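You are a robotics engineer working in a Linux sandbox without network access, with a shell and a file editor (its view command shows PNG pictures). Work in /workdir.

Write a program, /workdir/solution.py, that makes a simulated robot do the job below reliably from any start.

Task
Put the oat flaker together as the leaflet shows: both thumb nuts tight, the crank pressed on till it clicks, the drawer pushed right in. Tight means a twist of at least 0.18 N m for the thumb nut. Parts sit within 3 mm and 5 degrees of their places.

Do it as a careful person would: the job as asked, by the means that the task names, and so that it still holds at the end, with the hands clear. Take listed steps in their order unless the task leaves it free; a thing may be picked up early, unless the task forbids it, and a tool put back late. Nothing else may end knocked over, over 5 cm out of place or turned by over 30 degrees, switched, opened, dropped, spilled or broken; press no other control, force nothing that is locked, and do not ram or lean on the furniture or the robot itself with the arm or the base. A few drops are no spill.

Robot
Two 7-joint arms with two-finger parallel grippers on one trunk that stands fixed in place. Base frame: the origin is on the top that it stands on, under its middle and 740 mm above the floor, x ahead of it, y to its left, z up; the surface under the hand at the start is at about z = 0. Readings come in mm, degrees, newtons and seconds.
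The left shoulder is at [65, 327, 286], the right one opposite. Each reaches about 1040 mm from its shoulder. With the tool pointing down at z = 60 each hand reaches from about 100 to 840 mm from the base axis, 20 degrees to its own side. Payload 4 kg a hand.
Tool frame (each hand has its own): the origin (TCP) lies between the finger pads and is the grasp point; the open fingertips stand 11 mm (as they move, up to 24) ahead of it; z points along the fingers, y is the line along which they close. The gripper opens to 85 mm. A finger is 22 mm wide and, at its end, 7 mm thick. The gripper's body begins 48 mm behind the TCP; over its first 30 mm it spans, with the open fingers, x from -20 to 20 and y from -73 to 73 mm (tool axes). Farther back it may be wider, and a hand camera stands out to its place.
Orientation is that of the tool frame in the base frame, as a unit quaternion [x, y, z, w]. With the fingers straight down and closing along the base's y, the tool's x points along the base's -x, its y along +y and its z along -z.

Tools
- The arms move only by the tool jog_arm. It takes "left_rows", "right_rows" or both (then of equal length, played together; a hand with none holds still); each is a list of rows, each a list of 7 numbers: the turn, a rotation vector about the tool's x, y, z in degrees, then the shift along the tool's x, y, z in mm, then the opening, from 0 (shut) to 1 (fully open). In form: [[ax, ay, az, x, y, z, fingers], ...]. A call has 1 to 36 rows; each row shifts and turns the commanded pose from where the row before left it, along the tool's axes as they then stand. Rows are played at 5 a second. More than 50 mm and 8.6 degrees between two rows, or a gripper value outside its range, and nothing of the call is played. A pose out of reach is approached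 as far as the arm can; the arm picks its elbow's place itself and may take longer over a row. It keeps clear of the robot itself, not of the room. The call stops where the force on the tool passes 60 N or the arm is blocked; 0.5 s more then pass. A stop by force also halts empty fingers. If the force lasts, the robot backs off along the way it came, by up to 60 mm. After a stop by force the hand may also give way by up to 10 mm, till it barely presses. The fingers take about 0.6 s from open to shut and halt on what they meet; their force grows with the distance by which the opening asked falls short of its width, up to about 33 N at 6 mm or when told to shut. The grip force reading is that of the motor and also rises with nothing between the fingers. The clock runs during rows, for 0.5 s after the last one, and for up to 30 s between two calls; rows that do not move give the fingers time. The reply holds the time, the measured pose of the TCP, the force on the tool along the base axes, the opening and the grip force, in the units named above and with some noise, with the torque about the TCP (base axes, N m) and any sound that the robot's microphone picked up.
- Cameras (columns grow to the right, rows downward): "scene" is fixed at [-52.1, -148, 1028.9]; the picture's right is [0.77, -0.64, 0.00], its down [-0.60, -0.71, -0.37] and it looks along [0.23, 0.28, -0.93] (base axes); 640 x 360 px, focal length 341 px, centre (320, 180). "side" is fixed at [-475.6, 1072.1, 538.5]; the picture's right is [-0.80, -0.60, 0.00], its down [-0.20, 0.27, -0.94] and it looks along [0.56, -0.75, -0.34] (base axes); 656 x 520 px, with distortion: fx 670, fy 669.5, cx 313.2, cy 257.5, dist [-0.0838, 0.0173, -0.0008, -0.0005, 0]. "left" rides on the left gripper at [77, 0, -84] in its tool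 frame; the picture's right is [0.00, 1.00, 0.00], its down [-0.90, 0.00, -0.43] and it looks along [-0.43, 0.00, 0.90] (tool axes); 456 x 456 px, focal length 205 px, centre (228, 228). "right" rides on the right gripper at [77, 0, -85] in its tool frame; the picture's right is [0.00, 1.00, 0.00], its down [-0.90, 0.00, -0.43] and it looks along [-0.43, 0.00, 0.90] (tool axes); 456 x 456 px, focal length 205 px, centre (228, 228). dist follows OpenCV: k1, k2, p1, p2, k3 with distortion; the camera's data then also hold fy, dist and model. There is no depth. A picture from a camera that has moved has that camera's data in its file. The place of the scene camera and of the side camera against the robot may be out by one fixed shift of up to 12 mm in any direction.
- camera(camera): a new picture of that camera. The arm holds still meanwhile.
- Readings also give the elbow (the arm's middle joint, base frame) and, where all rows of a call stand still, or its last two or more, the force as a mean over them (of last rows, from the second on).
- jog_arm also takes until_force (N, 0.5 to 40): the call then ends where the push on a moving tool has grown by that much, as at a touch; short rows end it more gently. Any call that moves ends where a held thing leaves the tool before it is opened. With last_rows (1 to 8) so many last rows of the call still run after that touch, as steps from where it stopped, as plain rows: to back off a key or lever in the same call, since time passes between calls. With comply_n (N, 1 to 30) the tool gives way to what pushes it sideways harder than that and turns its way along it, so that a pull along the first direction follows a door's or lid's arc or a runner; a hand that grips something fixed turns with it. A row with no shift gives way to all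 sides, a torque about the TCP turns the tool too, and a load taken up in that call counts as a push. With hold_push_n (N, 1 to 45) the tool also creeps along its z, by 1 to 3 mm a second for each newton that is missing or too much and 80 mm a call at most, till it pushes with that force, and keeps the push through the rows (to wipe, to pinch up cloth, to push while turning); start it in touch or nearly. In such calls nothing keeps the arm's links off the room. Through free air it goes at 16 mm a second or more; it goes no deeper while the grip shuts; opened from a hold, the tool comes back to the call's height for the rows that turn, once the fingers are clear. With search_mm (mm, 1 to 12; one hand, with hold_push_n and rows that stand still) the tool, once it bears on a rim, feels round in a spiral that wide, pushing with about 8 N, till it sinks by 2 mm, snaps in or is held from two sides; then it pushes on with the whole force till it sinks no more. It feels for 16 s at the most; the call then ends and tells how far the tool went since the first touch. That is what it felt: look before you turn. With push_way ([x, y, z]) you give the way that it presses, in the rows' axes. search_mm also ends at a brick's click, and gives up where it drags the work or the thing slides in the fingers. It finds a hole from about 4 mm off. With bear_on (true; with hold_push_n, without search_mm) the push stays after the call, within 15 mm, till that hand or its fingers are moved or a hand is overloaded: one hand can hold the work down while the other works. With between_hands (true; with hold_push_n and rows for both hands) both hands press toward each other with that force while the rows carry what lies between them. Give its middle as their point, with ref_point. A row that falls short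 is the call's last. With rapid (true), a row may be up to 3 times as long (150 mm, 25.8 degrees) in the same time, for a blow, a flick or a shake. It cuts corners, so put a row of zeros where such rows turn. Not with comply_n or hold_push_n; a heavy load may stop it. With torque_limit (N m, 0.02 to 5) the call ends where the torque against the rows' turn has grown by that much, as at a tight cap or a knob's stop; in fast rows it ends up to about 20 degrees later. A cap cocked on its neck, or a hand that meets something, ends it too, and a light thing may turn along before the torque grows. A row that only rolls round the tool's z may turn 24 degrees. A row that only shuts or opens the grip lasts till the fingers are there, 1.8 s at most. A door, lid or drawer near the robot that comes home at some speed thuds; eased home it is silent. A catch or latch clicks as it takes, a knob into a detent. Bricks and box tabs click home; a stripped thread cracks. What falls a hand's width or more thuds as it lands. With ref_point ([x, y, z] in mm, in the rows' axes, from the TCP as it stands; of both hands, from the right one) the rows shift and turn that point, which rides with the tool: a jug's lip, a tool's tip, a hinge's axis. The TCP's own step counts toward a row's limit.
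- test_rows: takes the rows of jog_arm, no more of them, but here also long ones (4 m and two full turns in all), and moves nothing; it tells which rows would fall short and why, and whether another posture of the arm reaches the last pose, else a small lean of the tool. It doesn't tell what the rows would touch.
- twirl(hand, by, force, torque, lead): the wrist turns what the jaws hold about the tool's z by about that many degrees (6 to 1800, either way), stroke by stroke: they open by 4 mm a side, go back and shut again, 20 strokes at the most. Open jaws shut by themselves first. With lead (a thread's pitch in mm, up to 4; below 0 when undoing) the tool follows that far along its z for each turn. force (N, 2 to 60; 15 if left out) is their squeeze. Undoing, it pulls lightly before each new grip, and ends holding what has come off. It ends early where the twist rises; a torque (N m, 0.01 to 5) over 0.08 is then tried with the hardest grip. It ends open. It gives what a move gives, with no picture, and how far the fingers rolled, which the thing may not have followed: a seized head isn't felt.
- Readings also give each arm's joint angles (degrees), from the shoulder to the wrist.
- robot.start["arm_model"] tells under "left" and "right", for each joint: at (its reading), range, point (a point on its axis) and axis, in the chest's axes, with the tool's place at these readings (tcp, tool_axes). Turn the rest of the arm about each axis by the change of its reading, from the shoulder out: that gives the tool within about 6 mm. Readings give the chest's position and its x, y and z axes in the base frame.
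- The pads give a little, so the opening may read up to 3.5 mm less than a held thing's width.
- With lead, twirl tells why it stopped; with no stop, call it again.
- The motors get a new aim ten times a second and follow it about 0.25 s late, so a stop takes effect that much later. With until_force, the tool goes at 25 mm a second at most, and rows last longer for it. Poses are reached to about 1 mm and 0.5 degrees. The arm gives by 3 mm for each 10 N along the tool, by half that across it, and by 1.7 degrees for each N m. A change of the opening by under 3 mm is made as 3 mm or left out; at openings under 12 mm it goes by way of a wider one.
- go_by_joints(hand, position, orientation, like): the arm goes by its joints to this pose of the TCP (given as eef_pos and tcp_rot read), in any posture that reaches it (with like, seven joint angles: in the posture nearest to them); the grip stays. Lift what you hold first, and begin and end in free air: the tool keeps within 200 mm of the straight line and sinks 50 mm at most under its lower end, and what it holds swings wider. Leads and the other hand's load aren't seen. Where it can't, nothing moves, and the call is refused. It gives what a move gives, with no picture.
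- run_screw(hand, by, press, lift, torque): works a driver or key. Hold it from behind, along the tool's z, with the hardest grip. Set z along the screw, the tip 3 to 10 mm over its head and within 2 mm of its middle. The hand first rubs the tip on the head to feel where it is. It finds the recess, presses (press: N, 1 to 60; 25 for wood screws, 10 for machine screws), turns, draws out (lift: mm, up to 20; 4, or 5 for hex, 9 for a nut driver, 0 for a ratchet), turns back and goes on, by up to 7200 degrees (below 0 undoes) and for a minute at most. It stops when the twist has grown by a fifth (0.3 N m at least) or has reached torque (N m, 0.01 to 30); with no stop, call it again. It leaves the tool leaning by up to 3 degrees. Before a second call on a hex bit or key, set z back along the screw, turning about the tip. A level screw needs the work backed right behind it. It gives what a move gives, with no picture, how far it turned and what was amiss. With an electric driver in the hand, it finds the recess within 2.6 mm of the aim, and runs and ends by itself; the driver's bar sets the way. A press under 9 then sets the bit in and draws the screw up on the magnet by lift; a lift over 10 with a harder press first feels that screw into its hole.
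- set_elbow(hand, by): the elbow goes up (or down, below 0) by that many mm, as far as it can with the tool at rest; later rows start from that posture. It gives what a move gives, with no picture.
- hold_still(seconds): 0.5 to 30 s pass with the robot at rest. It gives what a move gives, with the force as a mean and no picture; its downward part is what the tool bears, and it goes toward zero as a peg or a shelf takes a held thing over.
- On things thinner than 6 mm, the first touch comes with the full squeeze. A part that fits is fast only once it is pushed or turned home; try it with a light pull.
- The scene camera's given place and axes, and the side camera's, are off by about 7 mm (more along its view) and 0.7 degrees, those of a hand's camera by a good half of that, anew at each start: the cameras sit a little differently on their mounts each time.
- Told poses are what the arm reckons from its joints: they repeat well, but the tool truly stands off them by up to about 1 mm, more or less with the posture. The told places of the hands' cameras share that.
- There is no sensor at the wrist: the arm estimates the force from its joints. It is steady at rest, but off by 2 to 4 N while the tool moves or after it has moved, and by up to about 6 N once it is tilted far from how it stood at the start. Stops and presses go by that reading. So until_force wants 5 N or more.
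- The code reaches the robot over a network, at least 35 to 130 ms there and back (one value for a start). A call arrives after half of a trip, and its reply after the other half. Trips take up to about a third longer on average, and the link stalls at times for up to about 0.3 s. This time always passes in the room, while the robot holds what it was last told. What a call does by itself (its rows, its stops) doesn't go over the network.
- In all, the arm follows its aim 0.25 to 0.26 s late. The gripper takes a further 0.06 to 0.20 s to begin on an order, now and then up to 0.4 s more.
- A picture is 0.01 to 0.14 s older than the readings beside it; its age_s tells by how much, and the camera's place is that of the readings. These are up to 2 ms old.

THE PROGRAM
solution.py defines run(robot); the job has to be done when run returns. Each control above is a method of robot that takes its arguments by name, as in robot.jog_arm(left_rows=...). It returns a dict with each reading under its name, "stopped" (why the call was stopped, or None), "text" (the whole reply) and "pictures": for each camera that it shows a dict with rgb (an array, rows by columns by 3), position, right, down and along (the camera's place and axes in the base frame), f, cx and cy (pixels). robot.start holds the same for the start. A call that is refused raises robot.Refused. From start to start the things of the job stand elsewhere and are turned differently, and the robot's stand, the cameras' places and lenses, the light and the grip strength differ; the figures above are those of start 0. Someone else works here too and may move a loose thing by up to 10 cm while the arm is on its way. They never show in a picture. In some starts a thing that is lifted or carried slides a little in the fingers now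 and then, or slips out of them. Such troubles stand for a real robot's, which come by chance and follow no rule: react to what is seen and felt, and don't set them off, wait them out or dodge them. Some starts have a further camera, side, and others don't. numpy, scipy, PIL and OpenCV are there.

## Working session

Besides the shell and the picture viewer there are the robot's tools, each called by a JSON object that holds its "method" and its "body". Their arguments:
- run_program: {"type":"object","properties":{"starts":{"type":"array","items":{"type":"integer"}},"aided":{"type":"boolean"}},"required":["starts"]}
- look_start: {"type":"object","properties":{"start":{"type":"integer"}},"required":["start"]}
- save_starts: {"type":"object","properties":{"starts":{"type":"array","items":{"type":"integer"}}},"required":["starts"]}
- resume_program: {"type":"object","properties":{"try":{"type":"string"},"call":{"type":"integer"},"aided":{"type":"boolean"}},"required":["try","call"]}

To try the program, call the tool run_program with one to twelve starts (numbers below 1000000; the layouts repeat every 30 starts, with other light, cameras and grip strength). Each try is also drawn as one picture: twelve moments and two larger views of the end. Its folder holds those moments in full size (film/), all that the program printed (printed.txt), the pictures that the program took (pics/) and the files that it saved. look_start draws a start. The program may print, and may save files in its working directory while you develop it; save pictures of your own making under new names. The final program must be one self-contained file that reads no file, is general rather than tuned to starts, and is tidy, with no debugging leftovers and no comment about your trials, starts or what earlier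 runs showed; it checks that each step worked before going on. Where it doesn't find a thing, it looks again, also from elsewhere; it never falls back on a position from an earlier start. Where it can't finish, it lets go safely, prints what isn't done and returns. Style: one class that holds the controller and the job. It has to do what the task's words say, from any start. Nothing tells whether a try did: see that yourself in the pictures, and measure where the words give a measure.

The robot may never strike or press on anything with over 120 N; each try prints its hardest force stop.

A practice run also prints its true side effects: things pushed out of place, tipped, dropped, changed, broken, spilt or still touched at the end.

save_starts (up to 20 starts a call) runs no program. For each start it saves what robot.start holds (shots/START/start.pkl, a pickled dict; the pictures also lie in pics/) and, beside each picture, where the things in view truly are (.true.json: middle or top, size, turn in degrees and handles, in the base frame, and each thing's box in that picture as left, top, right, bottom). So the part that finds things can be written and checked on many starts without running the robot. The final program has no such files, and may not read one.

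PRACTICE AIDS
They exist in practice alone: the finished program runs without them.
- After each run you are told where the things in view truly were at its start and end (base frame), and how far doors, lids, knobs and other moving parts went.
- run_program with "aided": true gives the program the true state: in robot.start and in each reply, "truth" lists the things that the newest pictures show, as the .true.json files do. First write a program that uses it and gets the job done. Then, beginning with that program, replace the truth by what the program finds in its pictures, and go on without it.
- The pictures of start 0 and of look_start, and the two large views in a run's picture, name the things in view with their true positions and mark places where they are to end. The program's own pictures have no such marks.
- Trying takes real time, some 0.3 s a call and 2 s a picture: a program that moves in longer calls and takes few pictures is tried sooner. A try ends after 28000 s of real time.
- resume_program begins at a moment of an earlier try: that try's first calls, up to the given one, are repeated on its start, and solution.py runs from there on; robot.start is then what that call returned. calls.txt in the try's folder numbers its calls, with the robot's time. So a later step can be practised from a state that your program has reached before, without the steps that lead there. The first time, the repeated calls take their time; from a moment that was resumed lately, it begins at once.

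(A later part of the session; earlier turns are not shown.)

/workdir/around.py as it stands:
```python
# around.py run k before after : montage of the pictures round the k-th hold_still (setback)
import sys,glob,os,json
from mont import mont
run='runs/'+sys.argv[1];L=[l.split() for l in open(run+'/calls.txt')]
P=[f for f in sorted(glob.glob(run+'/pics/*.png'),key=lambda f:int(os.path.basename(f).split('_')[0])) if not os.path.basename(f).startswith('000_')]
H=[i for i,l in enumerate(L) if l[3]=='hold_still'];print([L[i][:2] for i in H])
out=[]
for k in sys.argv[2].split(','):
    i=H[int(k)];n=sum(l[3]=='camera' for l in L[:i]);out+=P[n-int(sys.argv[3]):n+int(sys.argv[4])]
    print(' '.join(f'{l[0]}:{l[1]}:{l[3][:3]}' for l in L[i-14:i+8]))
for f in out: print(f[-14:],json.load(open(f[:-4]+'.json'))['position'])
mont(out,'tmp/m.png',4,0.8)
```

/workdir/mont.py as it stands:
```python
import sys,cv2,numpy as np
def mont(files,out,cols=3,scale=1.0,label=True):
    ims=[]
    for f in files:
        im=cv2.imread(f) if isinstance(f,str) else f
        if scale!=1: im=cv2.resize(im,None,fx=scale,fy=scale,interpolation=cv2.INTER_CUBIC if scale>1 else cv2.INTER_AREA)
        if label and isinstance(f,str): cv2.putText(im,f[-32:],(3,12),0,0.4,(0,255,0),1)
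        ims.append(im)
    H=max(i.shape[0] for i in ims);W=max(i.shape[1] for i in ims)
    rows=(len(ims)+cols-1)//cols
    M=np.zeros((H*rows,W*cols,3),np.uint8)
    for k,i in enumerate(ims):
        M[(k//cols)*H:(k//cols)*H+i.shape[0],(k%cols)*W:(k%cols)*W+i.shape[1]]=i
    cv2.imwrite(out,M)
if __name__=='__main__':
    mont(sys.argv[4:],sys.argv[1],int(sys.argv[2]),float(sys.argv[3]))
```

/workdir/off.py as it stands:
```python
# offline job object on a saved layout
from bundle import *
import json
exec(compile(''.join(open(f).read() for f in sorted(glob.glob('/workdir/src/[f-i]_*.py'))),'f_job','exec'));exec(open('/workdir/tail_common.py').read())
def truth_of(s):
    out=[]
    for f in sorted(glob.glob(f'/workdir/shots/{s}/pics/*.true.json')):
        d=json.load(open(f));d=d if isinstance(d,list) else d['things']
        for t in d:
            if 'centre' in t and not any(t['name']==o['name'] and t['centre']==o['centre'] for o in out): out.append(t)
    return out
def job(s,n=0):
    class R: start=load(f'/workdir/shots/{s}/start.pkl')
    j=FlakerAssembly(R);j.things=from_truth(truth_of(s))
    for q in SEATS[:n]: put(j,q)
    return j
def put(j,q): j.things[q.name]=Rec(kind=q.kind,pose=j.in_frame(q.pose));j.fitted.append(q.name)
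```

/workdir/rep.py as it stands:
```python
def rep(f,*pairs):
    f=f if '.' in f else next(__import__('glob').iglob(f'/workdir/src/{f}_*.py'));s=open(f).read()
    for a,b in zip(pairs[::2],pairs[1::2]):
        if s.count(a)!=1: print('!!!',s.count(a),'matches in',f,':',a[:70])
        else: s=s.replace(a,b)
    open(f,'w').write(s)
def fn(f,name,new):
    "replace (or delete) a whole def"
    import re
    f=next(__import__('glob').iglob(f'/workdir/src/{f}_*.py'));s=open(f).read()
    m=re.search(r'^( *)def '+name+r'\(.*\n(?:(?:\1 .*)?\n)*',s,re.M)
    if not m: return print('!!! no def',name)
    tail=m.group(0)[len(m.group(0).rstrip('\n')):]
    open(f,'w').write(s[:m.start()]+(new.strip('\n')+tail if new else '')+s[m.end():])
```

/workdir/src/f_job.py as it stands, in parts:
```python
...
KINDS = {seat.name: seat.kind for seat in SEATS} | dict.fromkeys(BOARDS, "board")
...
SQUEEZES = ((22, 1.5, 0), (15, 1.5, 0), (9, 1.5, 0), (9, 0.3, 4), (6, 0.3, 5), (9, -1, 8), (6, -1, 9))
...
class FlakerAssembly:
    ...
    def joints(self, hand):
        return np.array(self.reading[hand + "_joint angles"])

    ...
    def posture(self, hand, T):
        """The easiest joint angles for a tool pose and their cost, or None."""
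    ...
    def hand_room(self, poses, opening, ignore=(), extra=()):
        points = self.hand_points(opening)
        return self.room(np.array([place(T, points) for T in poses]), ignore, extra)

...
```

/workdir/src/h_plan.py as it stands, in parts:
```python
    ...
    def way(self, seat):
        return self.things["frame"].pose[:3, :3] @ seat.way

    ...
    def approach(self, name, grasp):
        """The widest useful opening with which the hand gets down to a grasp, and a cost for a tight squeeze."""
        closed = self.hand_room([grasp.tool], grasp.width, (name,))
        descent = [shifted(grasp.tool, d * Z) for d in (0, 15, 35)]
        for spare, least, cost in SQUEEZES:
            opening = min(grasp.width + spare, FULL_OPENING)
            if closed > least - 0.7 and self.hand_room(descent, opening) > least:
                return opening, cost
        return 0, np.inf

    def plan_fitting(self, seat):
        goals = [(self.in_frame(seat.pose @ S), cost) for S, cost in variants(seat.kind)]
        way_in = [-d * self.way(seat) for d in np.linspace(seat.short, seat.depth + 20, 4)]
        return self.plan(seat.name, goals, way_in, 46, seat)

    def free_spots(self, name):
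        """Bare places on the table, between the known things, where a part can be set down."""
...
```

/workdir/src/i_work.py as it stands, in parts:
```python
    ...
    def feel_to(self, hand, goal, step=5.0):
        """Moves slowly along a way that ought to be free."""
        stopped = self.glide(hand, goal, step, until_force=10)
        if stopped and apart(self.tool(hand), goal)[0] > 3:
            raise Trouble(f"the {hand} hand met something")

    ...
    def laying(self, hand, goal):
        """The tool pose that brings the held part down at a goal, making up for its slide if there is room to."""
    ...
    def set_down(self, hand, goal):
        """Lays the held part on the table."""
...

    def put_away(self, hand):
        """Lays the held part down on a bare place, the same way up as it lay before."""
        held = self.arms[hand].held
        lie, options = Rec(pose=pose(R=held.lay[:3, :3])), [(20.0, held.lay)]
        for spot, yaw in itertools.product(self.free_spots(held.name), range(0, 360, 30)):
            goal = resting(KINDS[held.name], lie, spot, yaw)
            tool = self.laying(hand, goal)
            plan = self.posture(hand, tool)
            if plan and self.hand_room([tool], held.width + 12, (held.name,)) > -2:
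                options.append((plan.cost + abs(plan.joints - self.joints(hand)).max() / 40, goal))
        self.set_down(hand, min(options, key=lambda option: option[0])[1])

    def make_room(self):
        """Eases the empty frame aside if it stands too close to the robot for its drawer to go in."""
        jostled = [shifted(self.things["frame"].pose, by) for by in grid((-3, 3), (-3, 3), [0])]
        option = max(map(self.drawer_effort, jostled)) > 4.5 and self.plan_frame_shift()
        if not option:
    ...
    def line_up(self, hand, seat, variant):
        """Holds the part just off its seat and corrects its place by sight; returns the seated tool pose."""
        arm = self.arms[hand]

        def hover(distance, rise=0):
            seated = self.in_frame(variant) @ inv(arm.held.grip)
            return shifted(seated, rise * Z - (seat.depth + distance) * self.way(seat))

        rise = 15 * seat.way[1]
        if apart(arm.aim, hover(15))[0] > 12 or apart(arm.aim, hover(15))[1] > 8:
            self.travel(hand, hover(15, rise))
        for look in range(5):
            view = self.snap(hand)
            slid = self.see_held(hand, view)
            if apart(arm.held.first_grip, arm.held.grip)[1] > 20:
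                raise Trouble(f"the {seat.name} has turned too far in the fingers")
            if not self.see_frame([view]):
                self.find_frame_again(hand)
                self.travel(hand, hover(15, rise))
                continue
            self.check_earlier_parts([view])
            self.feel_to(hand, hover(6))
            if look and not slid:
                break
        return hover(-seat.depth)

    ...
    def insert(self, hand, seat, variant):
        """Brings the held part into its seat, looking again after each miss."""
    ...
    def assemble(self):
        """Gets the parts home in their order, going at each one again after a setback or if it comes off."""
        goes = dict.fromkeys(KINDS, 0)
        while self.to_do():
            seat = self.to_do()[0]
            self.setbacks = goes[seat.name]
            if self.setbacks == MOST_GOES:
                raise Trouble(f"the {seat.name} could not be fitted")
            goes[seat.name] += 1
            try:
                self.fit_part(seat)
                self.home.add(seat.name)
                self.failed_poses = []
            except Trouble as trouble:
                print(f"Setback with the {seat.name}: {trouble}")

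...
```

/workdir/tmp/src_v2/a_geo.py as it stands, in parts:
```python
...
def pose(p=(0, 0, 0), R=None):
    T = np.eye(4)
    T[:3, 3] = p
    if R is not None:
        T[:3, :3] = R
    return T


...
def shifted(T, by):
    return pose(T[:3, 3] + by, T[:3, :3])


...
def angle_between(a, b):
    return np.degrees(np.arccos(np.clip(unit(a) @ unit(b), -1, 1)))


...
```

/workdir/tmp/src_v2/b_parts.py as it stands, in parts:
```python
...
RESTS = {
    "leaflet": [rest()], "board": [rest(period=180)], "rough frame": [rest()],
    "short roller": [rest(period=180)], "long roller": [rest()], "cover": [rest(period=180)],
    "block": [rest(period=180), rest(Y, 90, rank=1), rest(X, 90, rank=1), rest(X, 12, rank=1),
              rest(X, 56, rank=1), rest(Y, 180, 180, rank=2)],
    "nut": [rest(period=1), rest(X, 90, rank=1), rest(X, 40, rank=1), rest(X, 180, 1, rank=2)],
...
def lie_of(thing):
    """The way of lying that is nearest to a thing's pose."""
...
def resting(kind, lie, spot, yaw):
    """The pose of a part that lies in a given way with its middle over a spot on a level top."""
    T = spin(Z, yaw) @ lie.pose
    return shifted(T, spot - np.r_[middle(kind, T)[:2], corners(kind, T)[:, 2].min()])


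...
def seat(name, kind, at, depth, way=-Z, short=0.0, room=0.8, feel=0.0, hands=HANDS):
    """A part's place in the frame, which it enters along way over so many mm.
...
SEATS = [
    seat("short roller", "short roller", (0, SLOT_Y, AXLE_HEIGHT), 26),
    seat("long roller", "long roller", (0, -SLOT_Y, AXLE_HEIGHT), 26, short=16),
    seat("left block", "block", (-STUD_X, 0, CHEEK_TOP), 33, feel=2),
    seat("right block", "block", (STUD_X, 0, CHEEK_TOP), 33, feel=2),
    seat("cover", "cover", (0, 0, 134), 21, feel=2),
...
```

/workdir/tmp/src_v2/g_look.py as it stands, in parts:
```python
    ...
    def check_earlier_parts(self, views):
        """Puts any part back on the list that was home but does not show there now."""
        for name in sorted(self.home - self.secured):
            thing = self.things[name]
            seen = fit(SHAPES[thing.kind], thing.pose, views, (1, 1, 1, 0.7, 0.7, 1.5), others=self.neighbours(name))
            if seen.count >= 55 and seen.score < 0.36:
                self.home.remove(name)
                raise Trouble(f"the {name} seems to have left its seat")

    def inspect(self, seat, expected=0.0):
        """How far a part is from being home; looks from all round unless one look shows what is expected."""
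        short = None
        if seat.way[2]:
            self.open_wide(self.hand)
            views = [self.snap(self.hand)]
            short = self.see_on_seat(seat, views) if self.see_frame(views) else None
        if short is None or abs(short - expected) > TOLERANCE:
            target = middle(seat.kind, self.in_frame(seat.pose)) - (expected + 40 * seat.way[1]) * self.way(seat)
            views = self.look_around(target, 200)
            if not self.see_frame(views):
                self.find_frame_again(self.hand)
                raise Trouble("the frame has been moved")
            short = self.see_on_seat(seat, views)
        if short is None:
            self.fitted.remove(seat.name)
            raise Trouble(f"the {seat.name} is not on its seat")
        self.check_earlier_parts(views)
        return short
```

View /workdir/tmp/m.png

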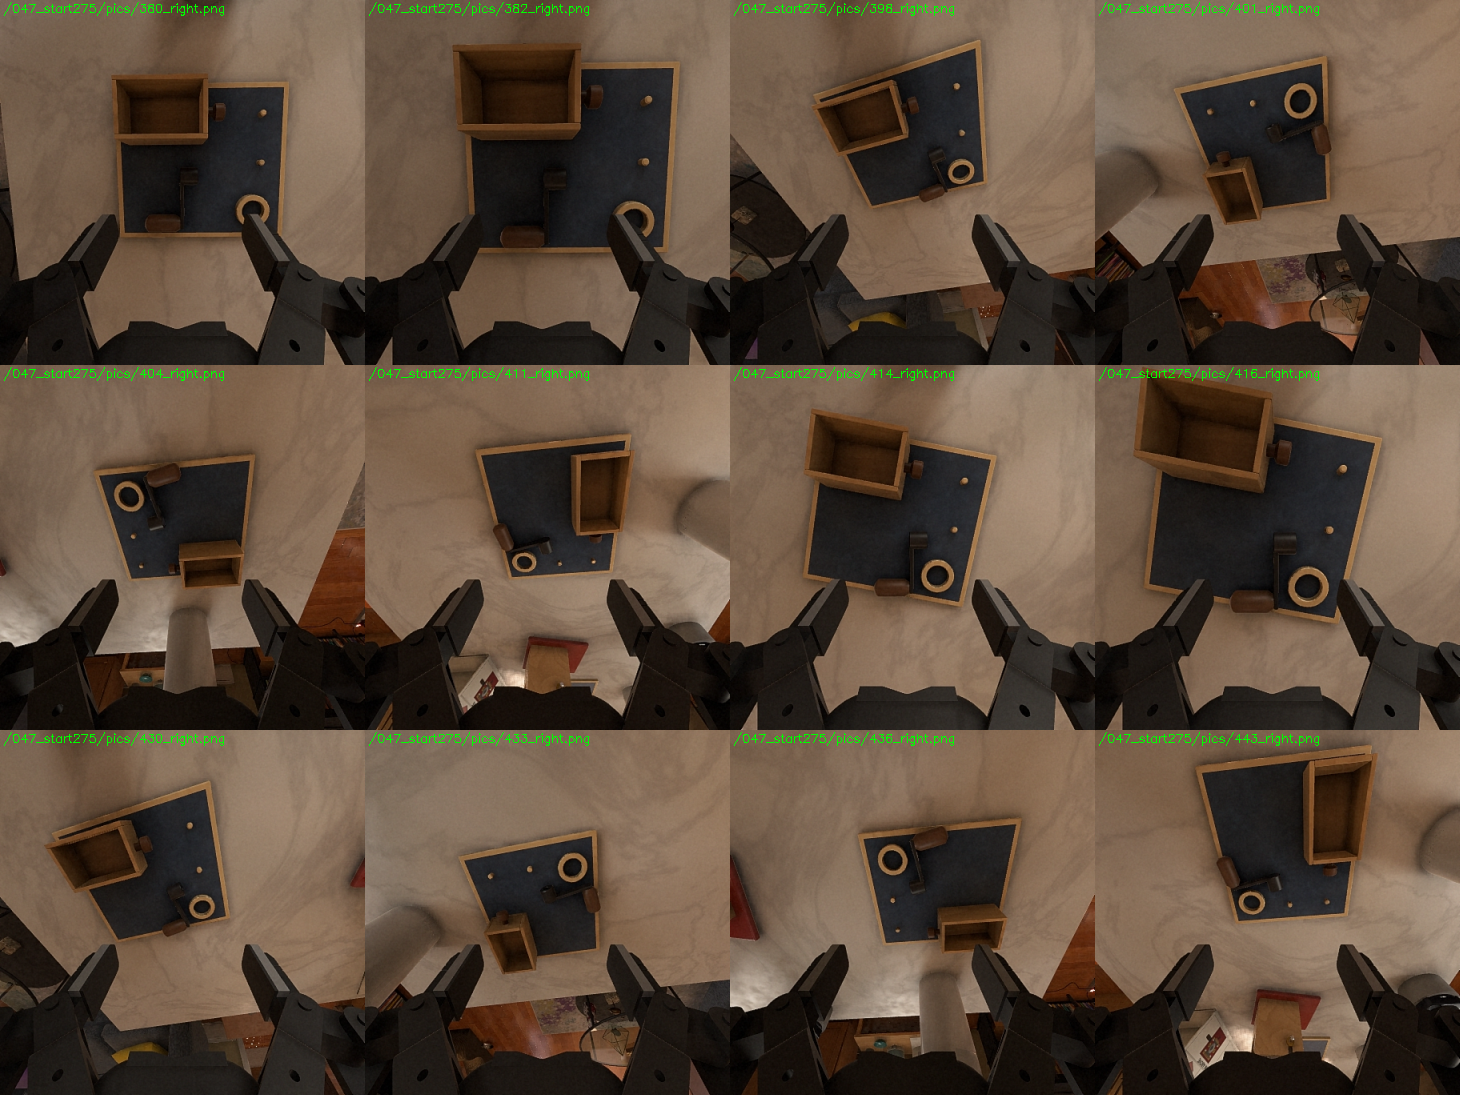

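```bash
cd /workdir && awk '$1>385 && $1<430' runs/047_start275/calls.txt | awk '{printf "%s:%s:%s ",$1,$2,substr($4,1,3)}'; echo; python around.py 047_start276 1,2,3 3 1
```

```text
386:1044.5:jog 387:1046.2:jog 388:1046.3:cam 389:1046.4:tes 390:1049.2:jog 391:1049.3:cam 392:1049.5:tes 393:1052.2:jog 394:1052.3:cam 395:1052.5:tes 396:1055.5:jog 397:1057.4:jog 398:1064.0:go_ 399:1064.1:tes 400:1066.5:jog 401:1066.6:cam 402:1074.7:tes 403:1078.2:jog 404:1078.3:cam 405:1080.5:jog 406:1080.7:cam 407:1081.9:jog 408:1084.5:jog 409:1086.1:jog 410:1087.3:jog 411:1087.6:tes 412:1095.4:jog 413:1099.3:jog 414:1099.5:cam 415:1100.6:jog 416:1100.7:cam 417:1101.6:jog 418:1102.4:jog 419:1104.3:jog 420:1109.8:jog 421:1112.0:jog 422:1112.2:tes 423:1117.6:jog 424:1119.0:jog 425:1120.9:jog 426:1122.1:jog 427:1123.3:jog 428:1124.5:jog 429:1125.7:jog 
[['247', '422.0'], ['311', '526.9'], ['337', '593.4'], ['364', '661.6'], ['412', '783.9'], ['647', '1525.9'], ['648', '1528.0']]
297:508.4:jog 298:509.6:jog 299:515.2:jog 300:516.1:jog 301:516.2:cam 302:517.1:jog 303:517.2:cam 304:518.1:jog 305:518.2:cam 306:519.1:jog 307:520.0:jog 308:521.2:jog 309:523.9:jog 310:524.9:jog 311:526.9:hol 312:527.3:tes 313:530.9:jog 314:530.9:cam 315:532.2:jog 316:533.8:jog 317:535.4:jog 318:537.0:jog
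323:544.1:cam 324:544.2:tes 325:546.9:jog 326:547.0:cam 327:547.1:tes 328:549.9:jog 329:549.9:cam 330:550.0:tes 331:553.0:jog 332:553.1:cam 333:583.1:tes 334:590.0:jog 335:590.0:cam 336:591.4:jog 337:593.4:hol 338:596.4:jog 339:596.5:tes 340:599.2:jog 341:599.3:cam 342:599.4:tes 343:602.2:jog 344:602.3:cam
350:608.5:cam 351:640.0:jog 352:640.2:tes 353:647.2:jog 354:647.2:cam 355:649.4:jog 356:649.5:cam 357:650.7:jog 358:653.3:jog 359:654.9:jog 360:656.2:jog 361:656.3:tes 362:658.0:jog 363:659.5:jog 364:661.6:hol 365:664.6:jog 366:664.7:tes 367:672.0:jog 368:672.2:tes 369:677.7:jog 370:679.3:jog 371:679.3:cam
s/335_left.png [299.0, 49.4, 185.9]
s/337_left.png [299.9, 47.5, 183.4]
s/340_left.png [299.5, 47.5, 183.7]
s/349_left.png [345.9, -73.1, 123.9]
s/365_left.png [453.8, 16.9, 260.0]
s/368_left.png [346.7, 104.4, 260.2]
s/372_left.png [297.9, -81.3, 137.7]
s/378_left.png [242.7, 6.8, 330.6]
s/387_left.png [327.8, 129.4, 330.0]
s/392_left.png [282.2, -73.1, 154.6]
s/394_left.png [282.0, -72.7, 114.9]
/410_right.png [237.3, -31.7, 260.2]
```

View /workdir/tmp/m.png

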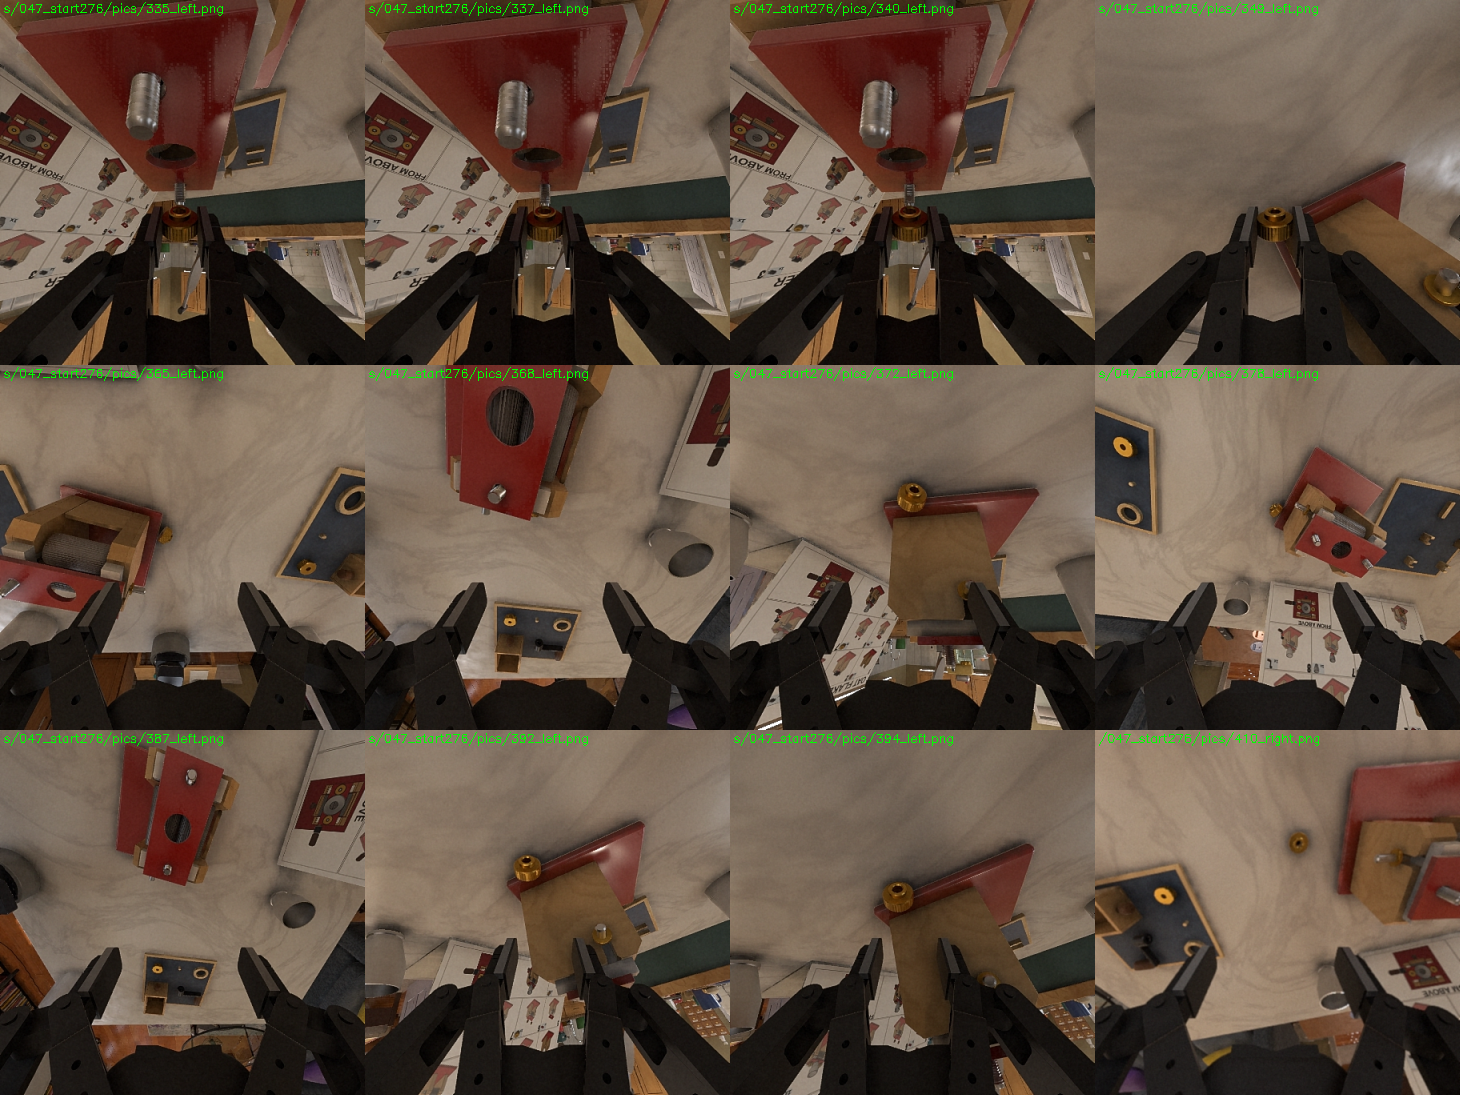

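```bash
cd /workdir && cp -r src tmp/src_v3 && sed -n 84,102p src/b_parts.py && cat > tmp/p3.py <<'EOF'
import sys;sys.path.insert(0,'/workdir')
from rep import *
rep('f','''        self.failed_poses = []
''','''        self.failed_poses = []
        self.alarms = []
''')
rep('g','''        """Puts any part back on the list that was home but does not show there now."""
''','''        """Puts any part back on the list that was home but does not show there now; each time takes more proof."""
''','''            if seen.count >= 55 and seen.score < 0.36:
                self.home.remove(name)
''','''            if seen.count >= 55 and seen.score < 0.36 - 0.04 * self.alarms.count(name):
                self.alarms.append(name)
                self.home.remove(name)
''')
rep('h','''        """The widest useful opening with which the hand gets down to a grasp, and a cost for a tight squeeze."""
''','''        """The opening with which the hand gets down to a grasp (less after failed tries), and a cost for a squeeze."""
''','in SQUEEZES:','in SQUEEZES[min(len(self.failed_poses), 2):]:')
rep('i','''            self.check_earlier_parts([view])
            self.feel_to(hand, hover(6))
''','''            if seat.way[2]:
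                self.check_earlier_parts([view])
            self.feel_to(hand, hover(6))
''')
fn('i','put_away','''
    def put_away(self, hand):
        """Lays the held part down on a bare place: the right way up if it can, or else as it lay before."""
        held = self.arms[hand].held
        kind, options = KINDS[held.name], [(30.0, held.lay)]
        ways = [(Rec(pose=pose(R=held.lay[:3, :3])), 0, 10)]
        if lie_of(Rec(kind=kind, pose=held.lay)).rank:
            ways += [(RESTS[kind][0], fall, fall) for fall in (0, 4)]
        for (lie, fall, cost), spot, yaw in itertools.product(ways, self.free_spots(held.name), range(0, 360, 30)):
            goal = resting(kind, lie, spot + fall * Z, yaw)
            tool = goal @ inv(held.first_grip)
            plan = self.posture(hand, tool)
            if plan and self.hand_room([tool], held.width + 12, (held.name,)) > -0.5:
                options.append((cost + plan.cost + abs(plan.joints - self.joints(hand)).max() / 40, goal))
        self.set_down(hand, min(options, key=lambda option: option[0])[1])
''')
EOF
python tmp/p3.py; cat > tmp/z11.py <<'EOF'
import sys;sys.path.insert(0,'/workdir')
from off import *
rng=np.random.default_rng(1)
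def trial(j,q,tag):
    o=j.plan_fitting(q)
    if o is None: return print(tag,'no direct fit')
    g=inv(o.grasp.relative);arm=j.arms[o.hand];lay=j.things[q.name].pose
    arm.held=Rec(name=q.name,grip=g,first_grip=g,width=o.grasp.width,lay=lay);j.things[q.name].pose=shifted(o.goal,40*Z)
    jt=j.posture(o.hand,o.goal@o.grasp.relative);j.joints=lambda h:jt.joints if jt else np.zeros(7)
    def sd(h,goal):
        T=j.laying(h,goal);print(tag,q.name,'fit cost %.1f lean %d'%(o.cost,o.grasp.lean),'-> rank',lie_of(Rec(kind=q.kind,pose=goal)).rank,goal[:3,3],'BACK' if goal is lay else '','lean %.0f room %.1f'%(angle_between(T[:3,2],-Z),j.hand_room([T],o.grasp.width+12,(q.name,))),flush=True)
    j.set_down=sd;j.put_away(o.hand)
for s in (6,3):
    for i,q in enumerate(SEATS): trial(job(s,i),q,f'{s} plain')
for i,lie in ((5,1),(5,1),(5,2),(5,2),(2,1),(2,1),(2,2),(7,1),(7,2),(9,1)):
    j=job(6,i);q=SEATS[i];j.things[q.name].pose=resting(q.kind,RESTS[q.kind][lie],np.array([310,-20,0.]),rng.uniform(0,360));trial(j,q,f'lie{lie}')
EOF
timeout 500 python tmp/z11.py
```

```text
def rest(axis=X, angle=0, period=360, rank=0):
    """A way to lie on a level top.  It looks the same after period degrees about the upright,
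    and rank tells how often the part has to be turned over before it can be fitted."""
    return Rec(pose=spin(axis, angle), period=period, rank=rank)


RESTS = {
    "leaflet": [rest()], "board": [rest(period=180)], "rough frame": [rest()],
    "short roller": [rest(period=180)], "long roller": [rest()], "cover": [rest(period=180)],
    "block": [rest(period=180), rest(Y, 90, rank=1), rest(X, 90, rank=1), rest(X, 12, rank=1),
              rest(X, 56, rank=1), rest(Y, 180, 180, rank=2)],
    "nut": [rest(period=1), rest(X, 90, rank=1), rest(X, 40, rank=1), rest(X, 180, 1, rank=2)],
    "hopper": [rest(period=1), rest(X, 76, rank=1), rest(X, 90, rank=1), rest(X, 180, 1, rank=2)],
    "crank": [rest(X, 90), rest(X, -90), rest(Y, -72.5, rank=1)],
    "drawer": [rest(), rest(X, -90, rank=1), rest(Y, 90, rank=2), rest(Y, -90, rank=2), rest(X, 180, rank=2)],
}

6 plain short roller fit cost 0.3 lean 0 -> rank 0 [280. -80.  18.]  lean 0 room 11.8
6 plain long roller fit cost 1.1 lean 0 -> rank 0 [278.78 -66.1   18.  ]  lean 12 room 8.4
6 plain left block fit cost 1.6 lean -20 -> rank 0 [300.  -80.   17.5]  lean 20 room 19.2
6 plain right block fit cost 0.5 lean 0 -> rank 0 [300.  -80.   17.5]  lean 0 room 19.2
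6 plain cover fit cost 4.7 lean 10 -> rank 0 [242. 379.  18.] BACK lean 10 room 7.7
6 plain left nut fit cost 0.7 lean -10 -> rank 0 [440. -80.   0.]  lean 10 room 6.3
6 plain right nut fit cost 0.3 lean 0 -> rank 0 [440. -80.   0.]  lean 0 room 6.3
6 plain hopper fit cost 0.2 lean 0 -> rank 0 [460. -80.   0.]  lean 0 room 25.0
6 plain crank fit cost 2.9 lean 20 -> rank 0 [523.6  -73.16  10.95]  lean 20 room 3.4
6 plain drawer fit cost 2.5 lean -20 -> rank 0 [488.17 -85.51   0.  ]  lean 20 room 25.0
3 plain short roller fit cost 0.7 lean 0 -> rank 0 [ 280. -120.   18.]  lean 12 room 5.4
3 plain long roller fit cost 1.4 lean 0 -> rank 0 [ 280.   -106.05   18.  ]  lean 12 room 8.4
3 plain left block fit cost 1.5 lean -20 -> rank 0 [ 280.  -120.    17.5]  lean 20 room 19.2
3 plain right block fit cost 0.4 lean 0 -> rank 0 [ 280.  -120.    17.5]  lean 0 room 19.2
3 plain cover fit cost 4.3 lean 10 -> rank 0 [218. 372.  18.] BACK lean 10 room 7.7
3 plain left nut fit cost 1.6 lean -20 -> rank 0 [ 500. -140.    0.]  lean 20 room 6.2
3 plain right nut fit cost 0.6 lean -10 -> rank 0 [ 500. -140.    0.]  lean 10 room 6.3
3 plain hopper fit cost 0.2 lean 0 -> rank 0 [500. -80.   0.]  lean 0 room 25.0
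3 plain crank fit cost 3.5 lean 20 -> rank 0 [ 531.7  -110.71   10.95]  lean 20 room 3.4
3 plain drawer fit cost 6.4 lean -10 -> rank 0 [ 248.78 -124.47    0.  ]  lean 10 room 25.0
lie1 no direct fit
lie1 left nut fit cost 7.3 lean -45 -> rank 0 [340. -80.   4.]  lean 45 room 0.4
lie2 left nut fit cost 1.5 lean -20 -> rank 0 [440. -80.   0.]  lean 20 room 5.5
lie2 left nut fit cost 1.8 lean -10 -> rank 0 [440. -80.   0.]  lean 30 room 3.2
lie1 no direct fit
lie1 no direct fit
lie2 no direct fit
lie1 no direct fit
lie2 no direct fit
lie1 no direct fit
```

```bash
cd /workdir && ls && wc -l src/* solution.py && diff -r tmp/src_v3 src
```

```text
__pycache__
around.py
b1.py
base.py
build.sh
bundle.py
chk.py
chk2.py
crop.py
dev.py
geofit.py
geofit2.py
lint.py
mc.py
meas.py
mont.py
off.py
ov.py
pics
pk.py
rep.py
replay.py
runs
shots
solution.py
src
start0
state.py
t1.py
t10.py
t11.py
t12.py
t13.py
t14.py
t15.py
t16.py
t17.py
t2.py
t3.py
t4.py
t5.py
t6.py
t7.py
t8.py
t9.py
tail_aided.py
tail_common.py
tail_dev.py
tail_final.py
tail_survey.py
tmp
top.py
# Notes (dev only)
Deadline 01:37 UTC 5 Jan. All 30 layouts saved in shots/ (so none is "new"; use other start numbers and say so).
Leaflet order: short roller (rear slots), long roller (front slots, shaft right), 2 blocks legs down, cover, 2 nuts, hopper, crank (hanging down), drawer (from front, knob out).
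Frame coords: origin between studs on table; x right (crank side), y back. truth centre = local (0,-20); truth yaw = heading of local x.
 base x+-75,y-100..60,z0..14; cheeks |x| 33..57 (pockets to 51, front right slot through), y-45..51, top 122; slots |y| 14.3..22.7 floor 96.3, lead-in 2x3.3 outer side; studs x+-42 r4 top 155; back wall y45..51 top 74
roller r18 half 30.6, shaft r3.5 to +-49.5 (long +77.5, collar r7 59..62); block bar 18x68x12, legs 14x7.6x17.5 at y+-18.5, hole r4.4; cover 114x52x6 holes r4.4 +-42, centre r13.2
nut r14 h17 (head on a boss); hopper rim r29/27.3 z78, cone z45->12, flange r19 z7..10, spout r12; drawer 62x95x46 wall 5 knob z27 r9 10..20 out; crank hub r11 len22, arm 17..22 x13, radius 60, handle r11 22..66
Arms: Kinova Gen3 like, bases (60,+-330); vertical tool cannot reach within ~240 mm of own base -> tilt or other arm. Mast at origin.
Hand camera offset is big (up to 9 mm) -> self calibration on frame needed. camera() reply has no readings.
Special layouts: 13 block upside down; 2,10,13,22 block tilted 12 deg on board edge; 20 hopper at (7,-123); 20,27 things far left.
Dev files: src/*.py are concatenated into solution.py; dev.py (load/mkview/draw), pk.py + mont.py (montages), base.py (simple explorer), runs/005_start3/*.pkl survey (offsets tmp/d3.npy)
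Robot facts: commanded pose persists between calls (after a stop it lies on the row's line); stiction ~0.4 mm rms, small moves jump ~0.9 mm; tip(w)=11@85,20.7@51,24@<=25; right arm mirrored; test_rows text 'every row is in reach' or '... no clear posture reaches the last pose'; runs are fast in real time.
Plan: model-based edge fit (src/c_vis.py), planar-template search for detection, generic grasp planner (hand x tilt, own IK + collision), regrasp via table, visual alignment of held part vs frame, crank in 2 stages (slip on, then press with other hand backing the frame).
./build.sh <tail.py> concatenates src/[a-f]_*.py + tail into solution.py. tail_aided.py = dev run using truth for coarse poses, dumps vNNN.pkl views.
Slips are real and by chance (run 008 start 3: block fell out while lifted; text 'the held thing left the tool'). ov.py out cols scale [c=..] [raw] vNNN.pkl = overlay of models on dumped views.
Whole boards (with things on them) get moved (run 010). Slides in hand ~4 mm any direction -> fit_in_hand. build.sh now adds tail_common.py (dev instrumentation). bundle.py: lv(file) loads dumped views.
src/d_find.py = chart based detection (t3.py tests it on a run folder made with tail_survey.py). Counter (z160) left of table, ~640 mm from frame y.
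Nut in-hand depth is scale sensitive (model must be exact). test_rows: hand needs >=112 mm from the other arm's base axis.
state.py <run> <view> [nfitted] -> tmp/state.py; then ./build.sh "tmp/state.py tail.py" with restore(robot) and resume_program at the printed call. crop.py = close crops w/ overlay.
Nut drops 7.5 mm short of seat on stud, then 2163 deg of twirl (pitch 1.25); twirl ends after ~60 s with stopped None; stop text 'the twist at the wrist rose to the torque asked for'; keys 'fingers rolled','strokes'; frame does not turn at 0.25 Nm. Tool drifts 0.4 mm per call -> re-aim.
off.py = offline job on saved layouts; t4.py N.. prints plan per seat. Crank is pinched by its handle (plate pinch collides with cover). Regrasp needed: drawer 1,20,22,23,27,28; long roller 27; block 13.
   220 src/a_geo.py
   304 src/b_parts.py
   201 src/c_vis.py
   162 src/d_find.py
   304 src/f_job.py
   282 src/g_look.py
   154 src/h_plan.py
   398 src/i_work.py
  1999 solution.py
  4024 total
diff -r tmp/src_v3/f_job.py src/f_job.py
42a43
>         self.alarms = []
diff -r tmp/src_v3/g_look.py src/g_look.py
254c254
<         """Puts any part back on the list that was home but does not show there now."""
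---
>         """Puts any part back on the list that was home but does not show there now; each time takes more proof."""
258c258,259
<             if seen.count >= 55 and seen.score < 0.36:
---
>             if seen.count >= 55 and seen.score < 0.36 - 0.04 * self.alarms.count(name):
>                 self.alarms.append(name)
diff -r tmp/src_v3/h_plan.py src/h_plan.py
59c59
<         """The widest useful opening with which the hand gets down to a grasp, and a cost for a tight squeeze."""
---
>         """The opening with which the hand gets down to a grasp (less after failed tries), and a cost for a squeeze."""
62c62
<         for spare, least, cost in SQUEEZES:
---
>         for spare, least, cost in SQUEEZES[min(len(self.failed_poses), 2):]:
diff -r tmp/src_v3/i_work.py src/i_work.py
76c76
<         """Lays the held part down on a bare place, the same way up as it lay before."""
---
>         """Lays the held part down on a bare place: the right way up if it can, or else as it lay before."""
78,81c78,84
<         lie, options = Rec(pose=pose(R=held.lay[:3, :3])), [(20.0, held.lay)]
<         for spot, yaw in itertools.product(self.free_spots(held.name), range(0, 360, 30)):
<             goal = resting(KINDS[held.name], lie, spot, yaw)
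<             tool = self.laying(hand, goal)
---
>         kind, options = KINDS[held.name], [(30.0, held.lay)]
>         ways = [(Rec(pose=pose(R=held.lay[:3, :3])), 0, 10)]
>         if lie_of(Rec(kind=kind, pose=held.lay)).rank:
>             ways += [(RESTS[kind][0], fall, fall) for fall in (0, 4)]
>         for (lie, fall, cost), spot, yaw in itertools.product(ways, self.free_spots(held.name), range(0, 360, 30)):
>             goal = resting(kind, lie, spot + fall * Z, yaw)
>             tool = goal @ inv(held.first_grip)
83,84c86,87
<             if plan and self.hand_room([tool], held.width + 12, (held.name,)) > -2:
<                 options.append((plan.cost + abs(plan.joints - self.joints(hand)).max() / 40, goal))
---
>             if plan and self.hand_room([tool], held.width + 12, (held.name,)) > -0.5:
>                 options.append((cost + plan.cost + abs(plan.joints - self.joints(hand)).max() / 40, goal))
125c128,129
<             self.check_earlier_parts([view])
---
>             if seat.way[2]:
>                 self.check_earlier_parts([view])
```

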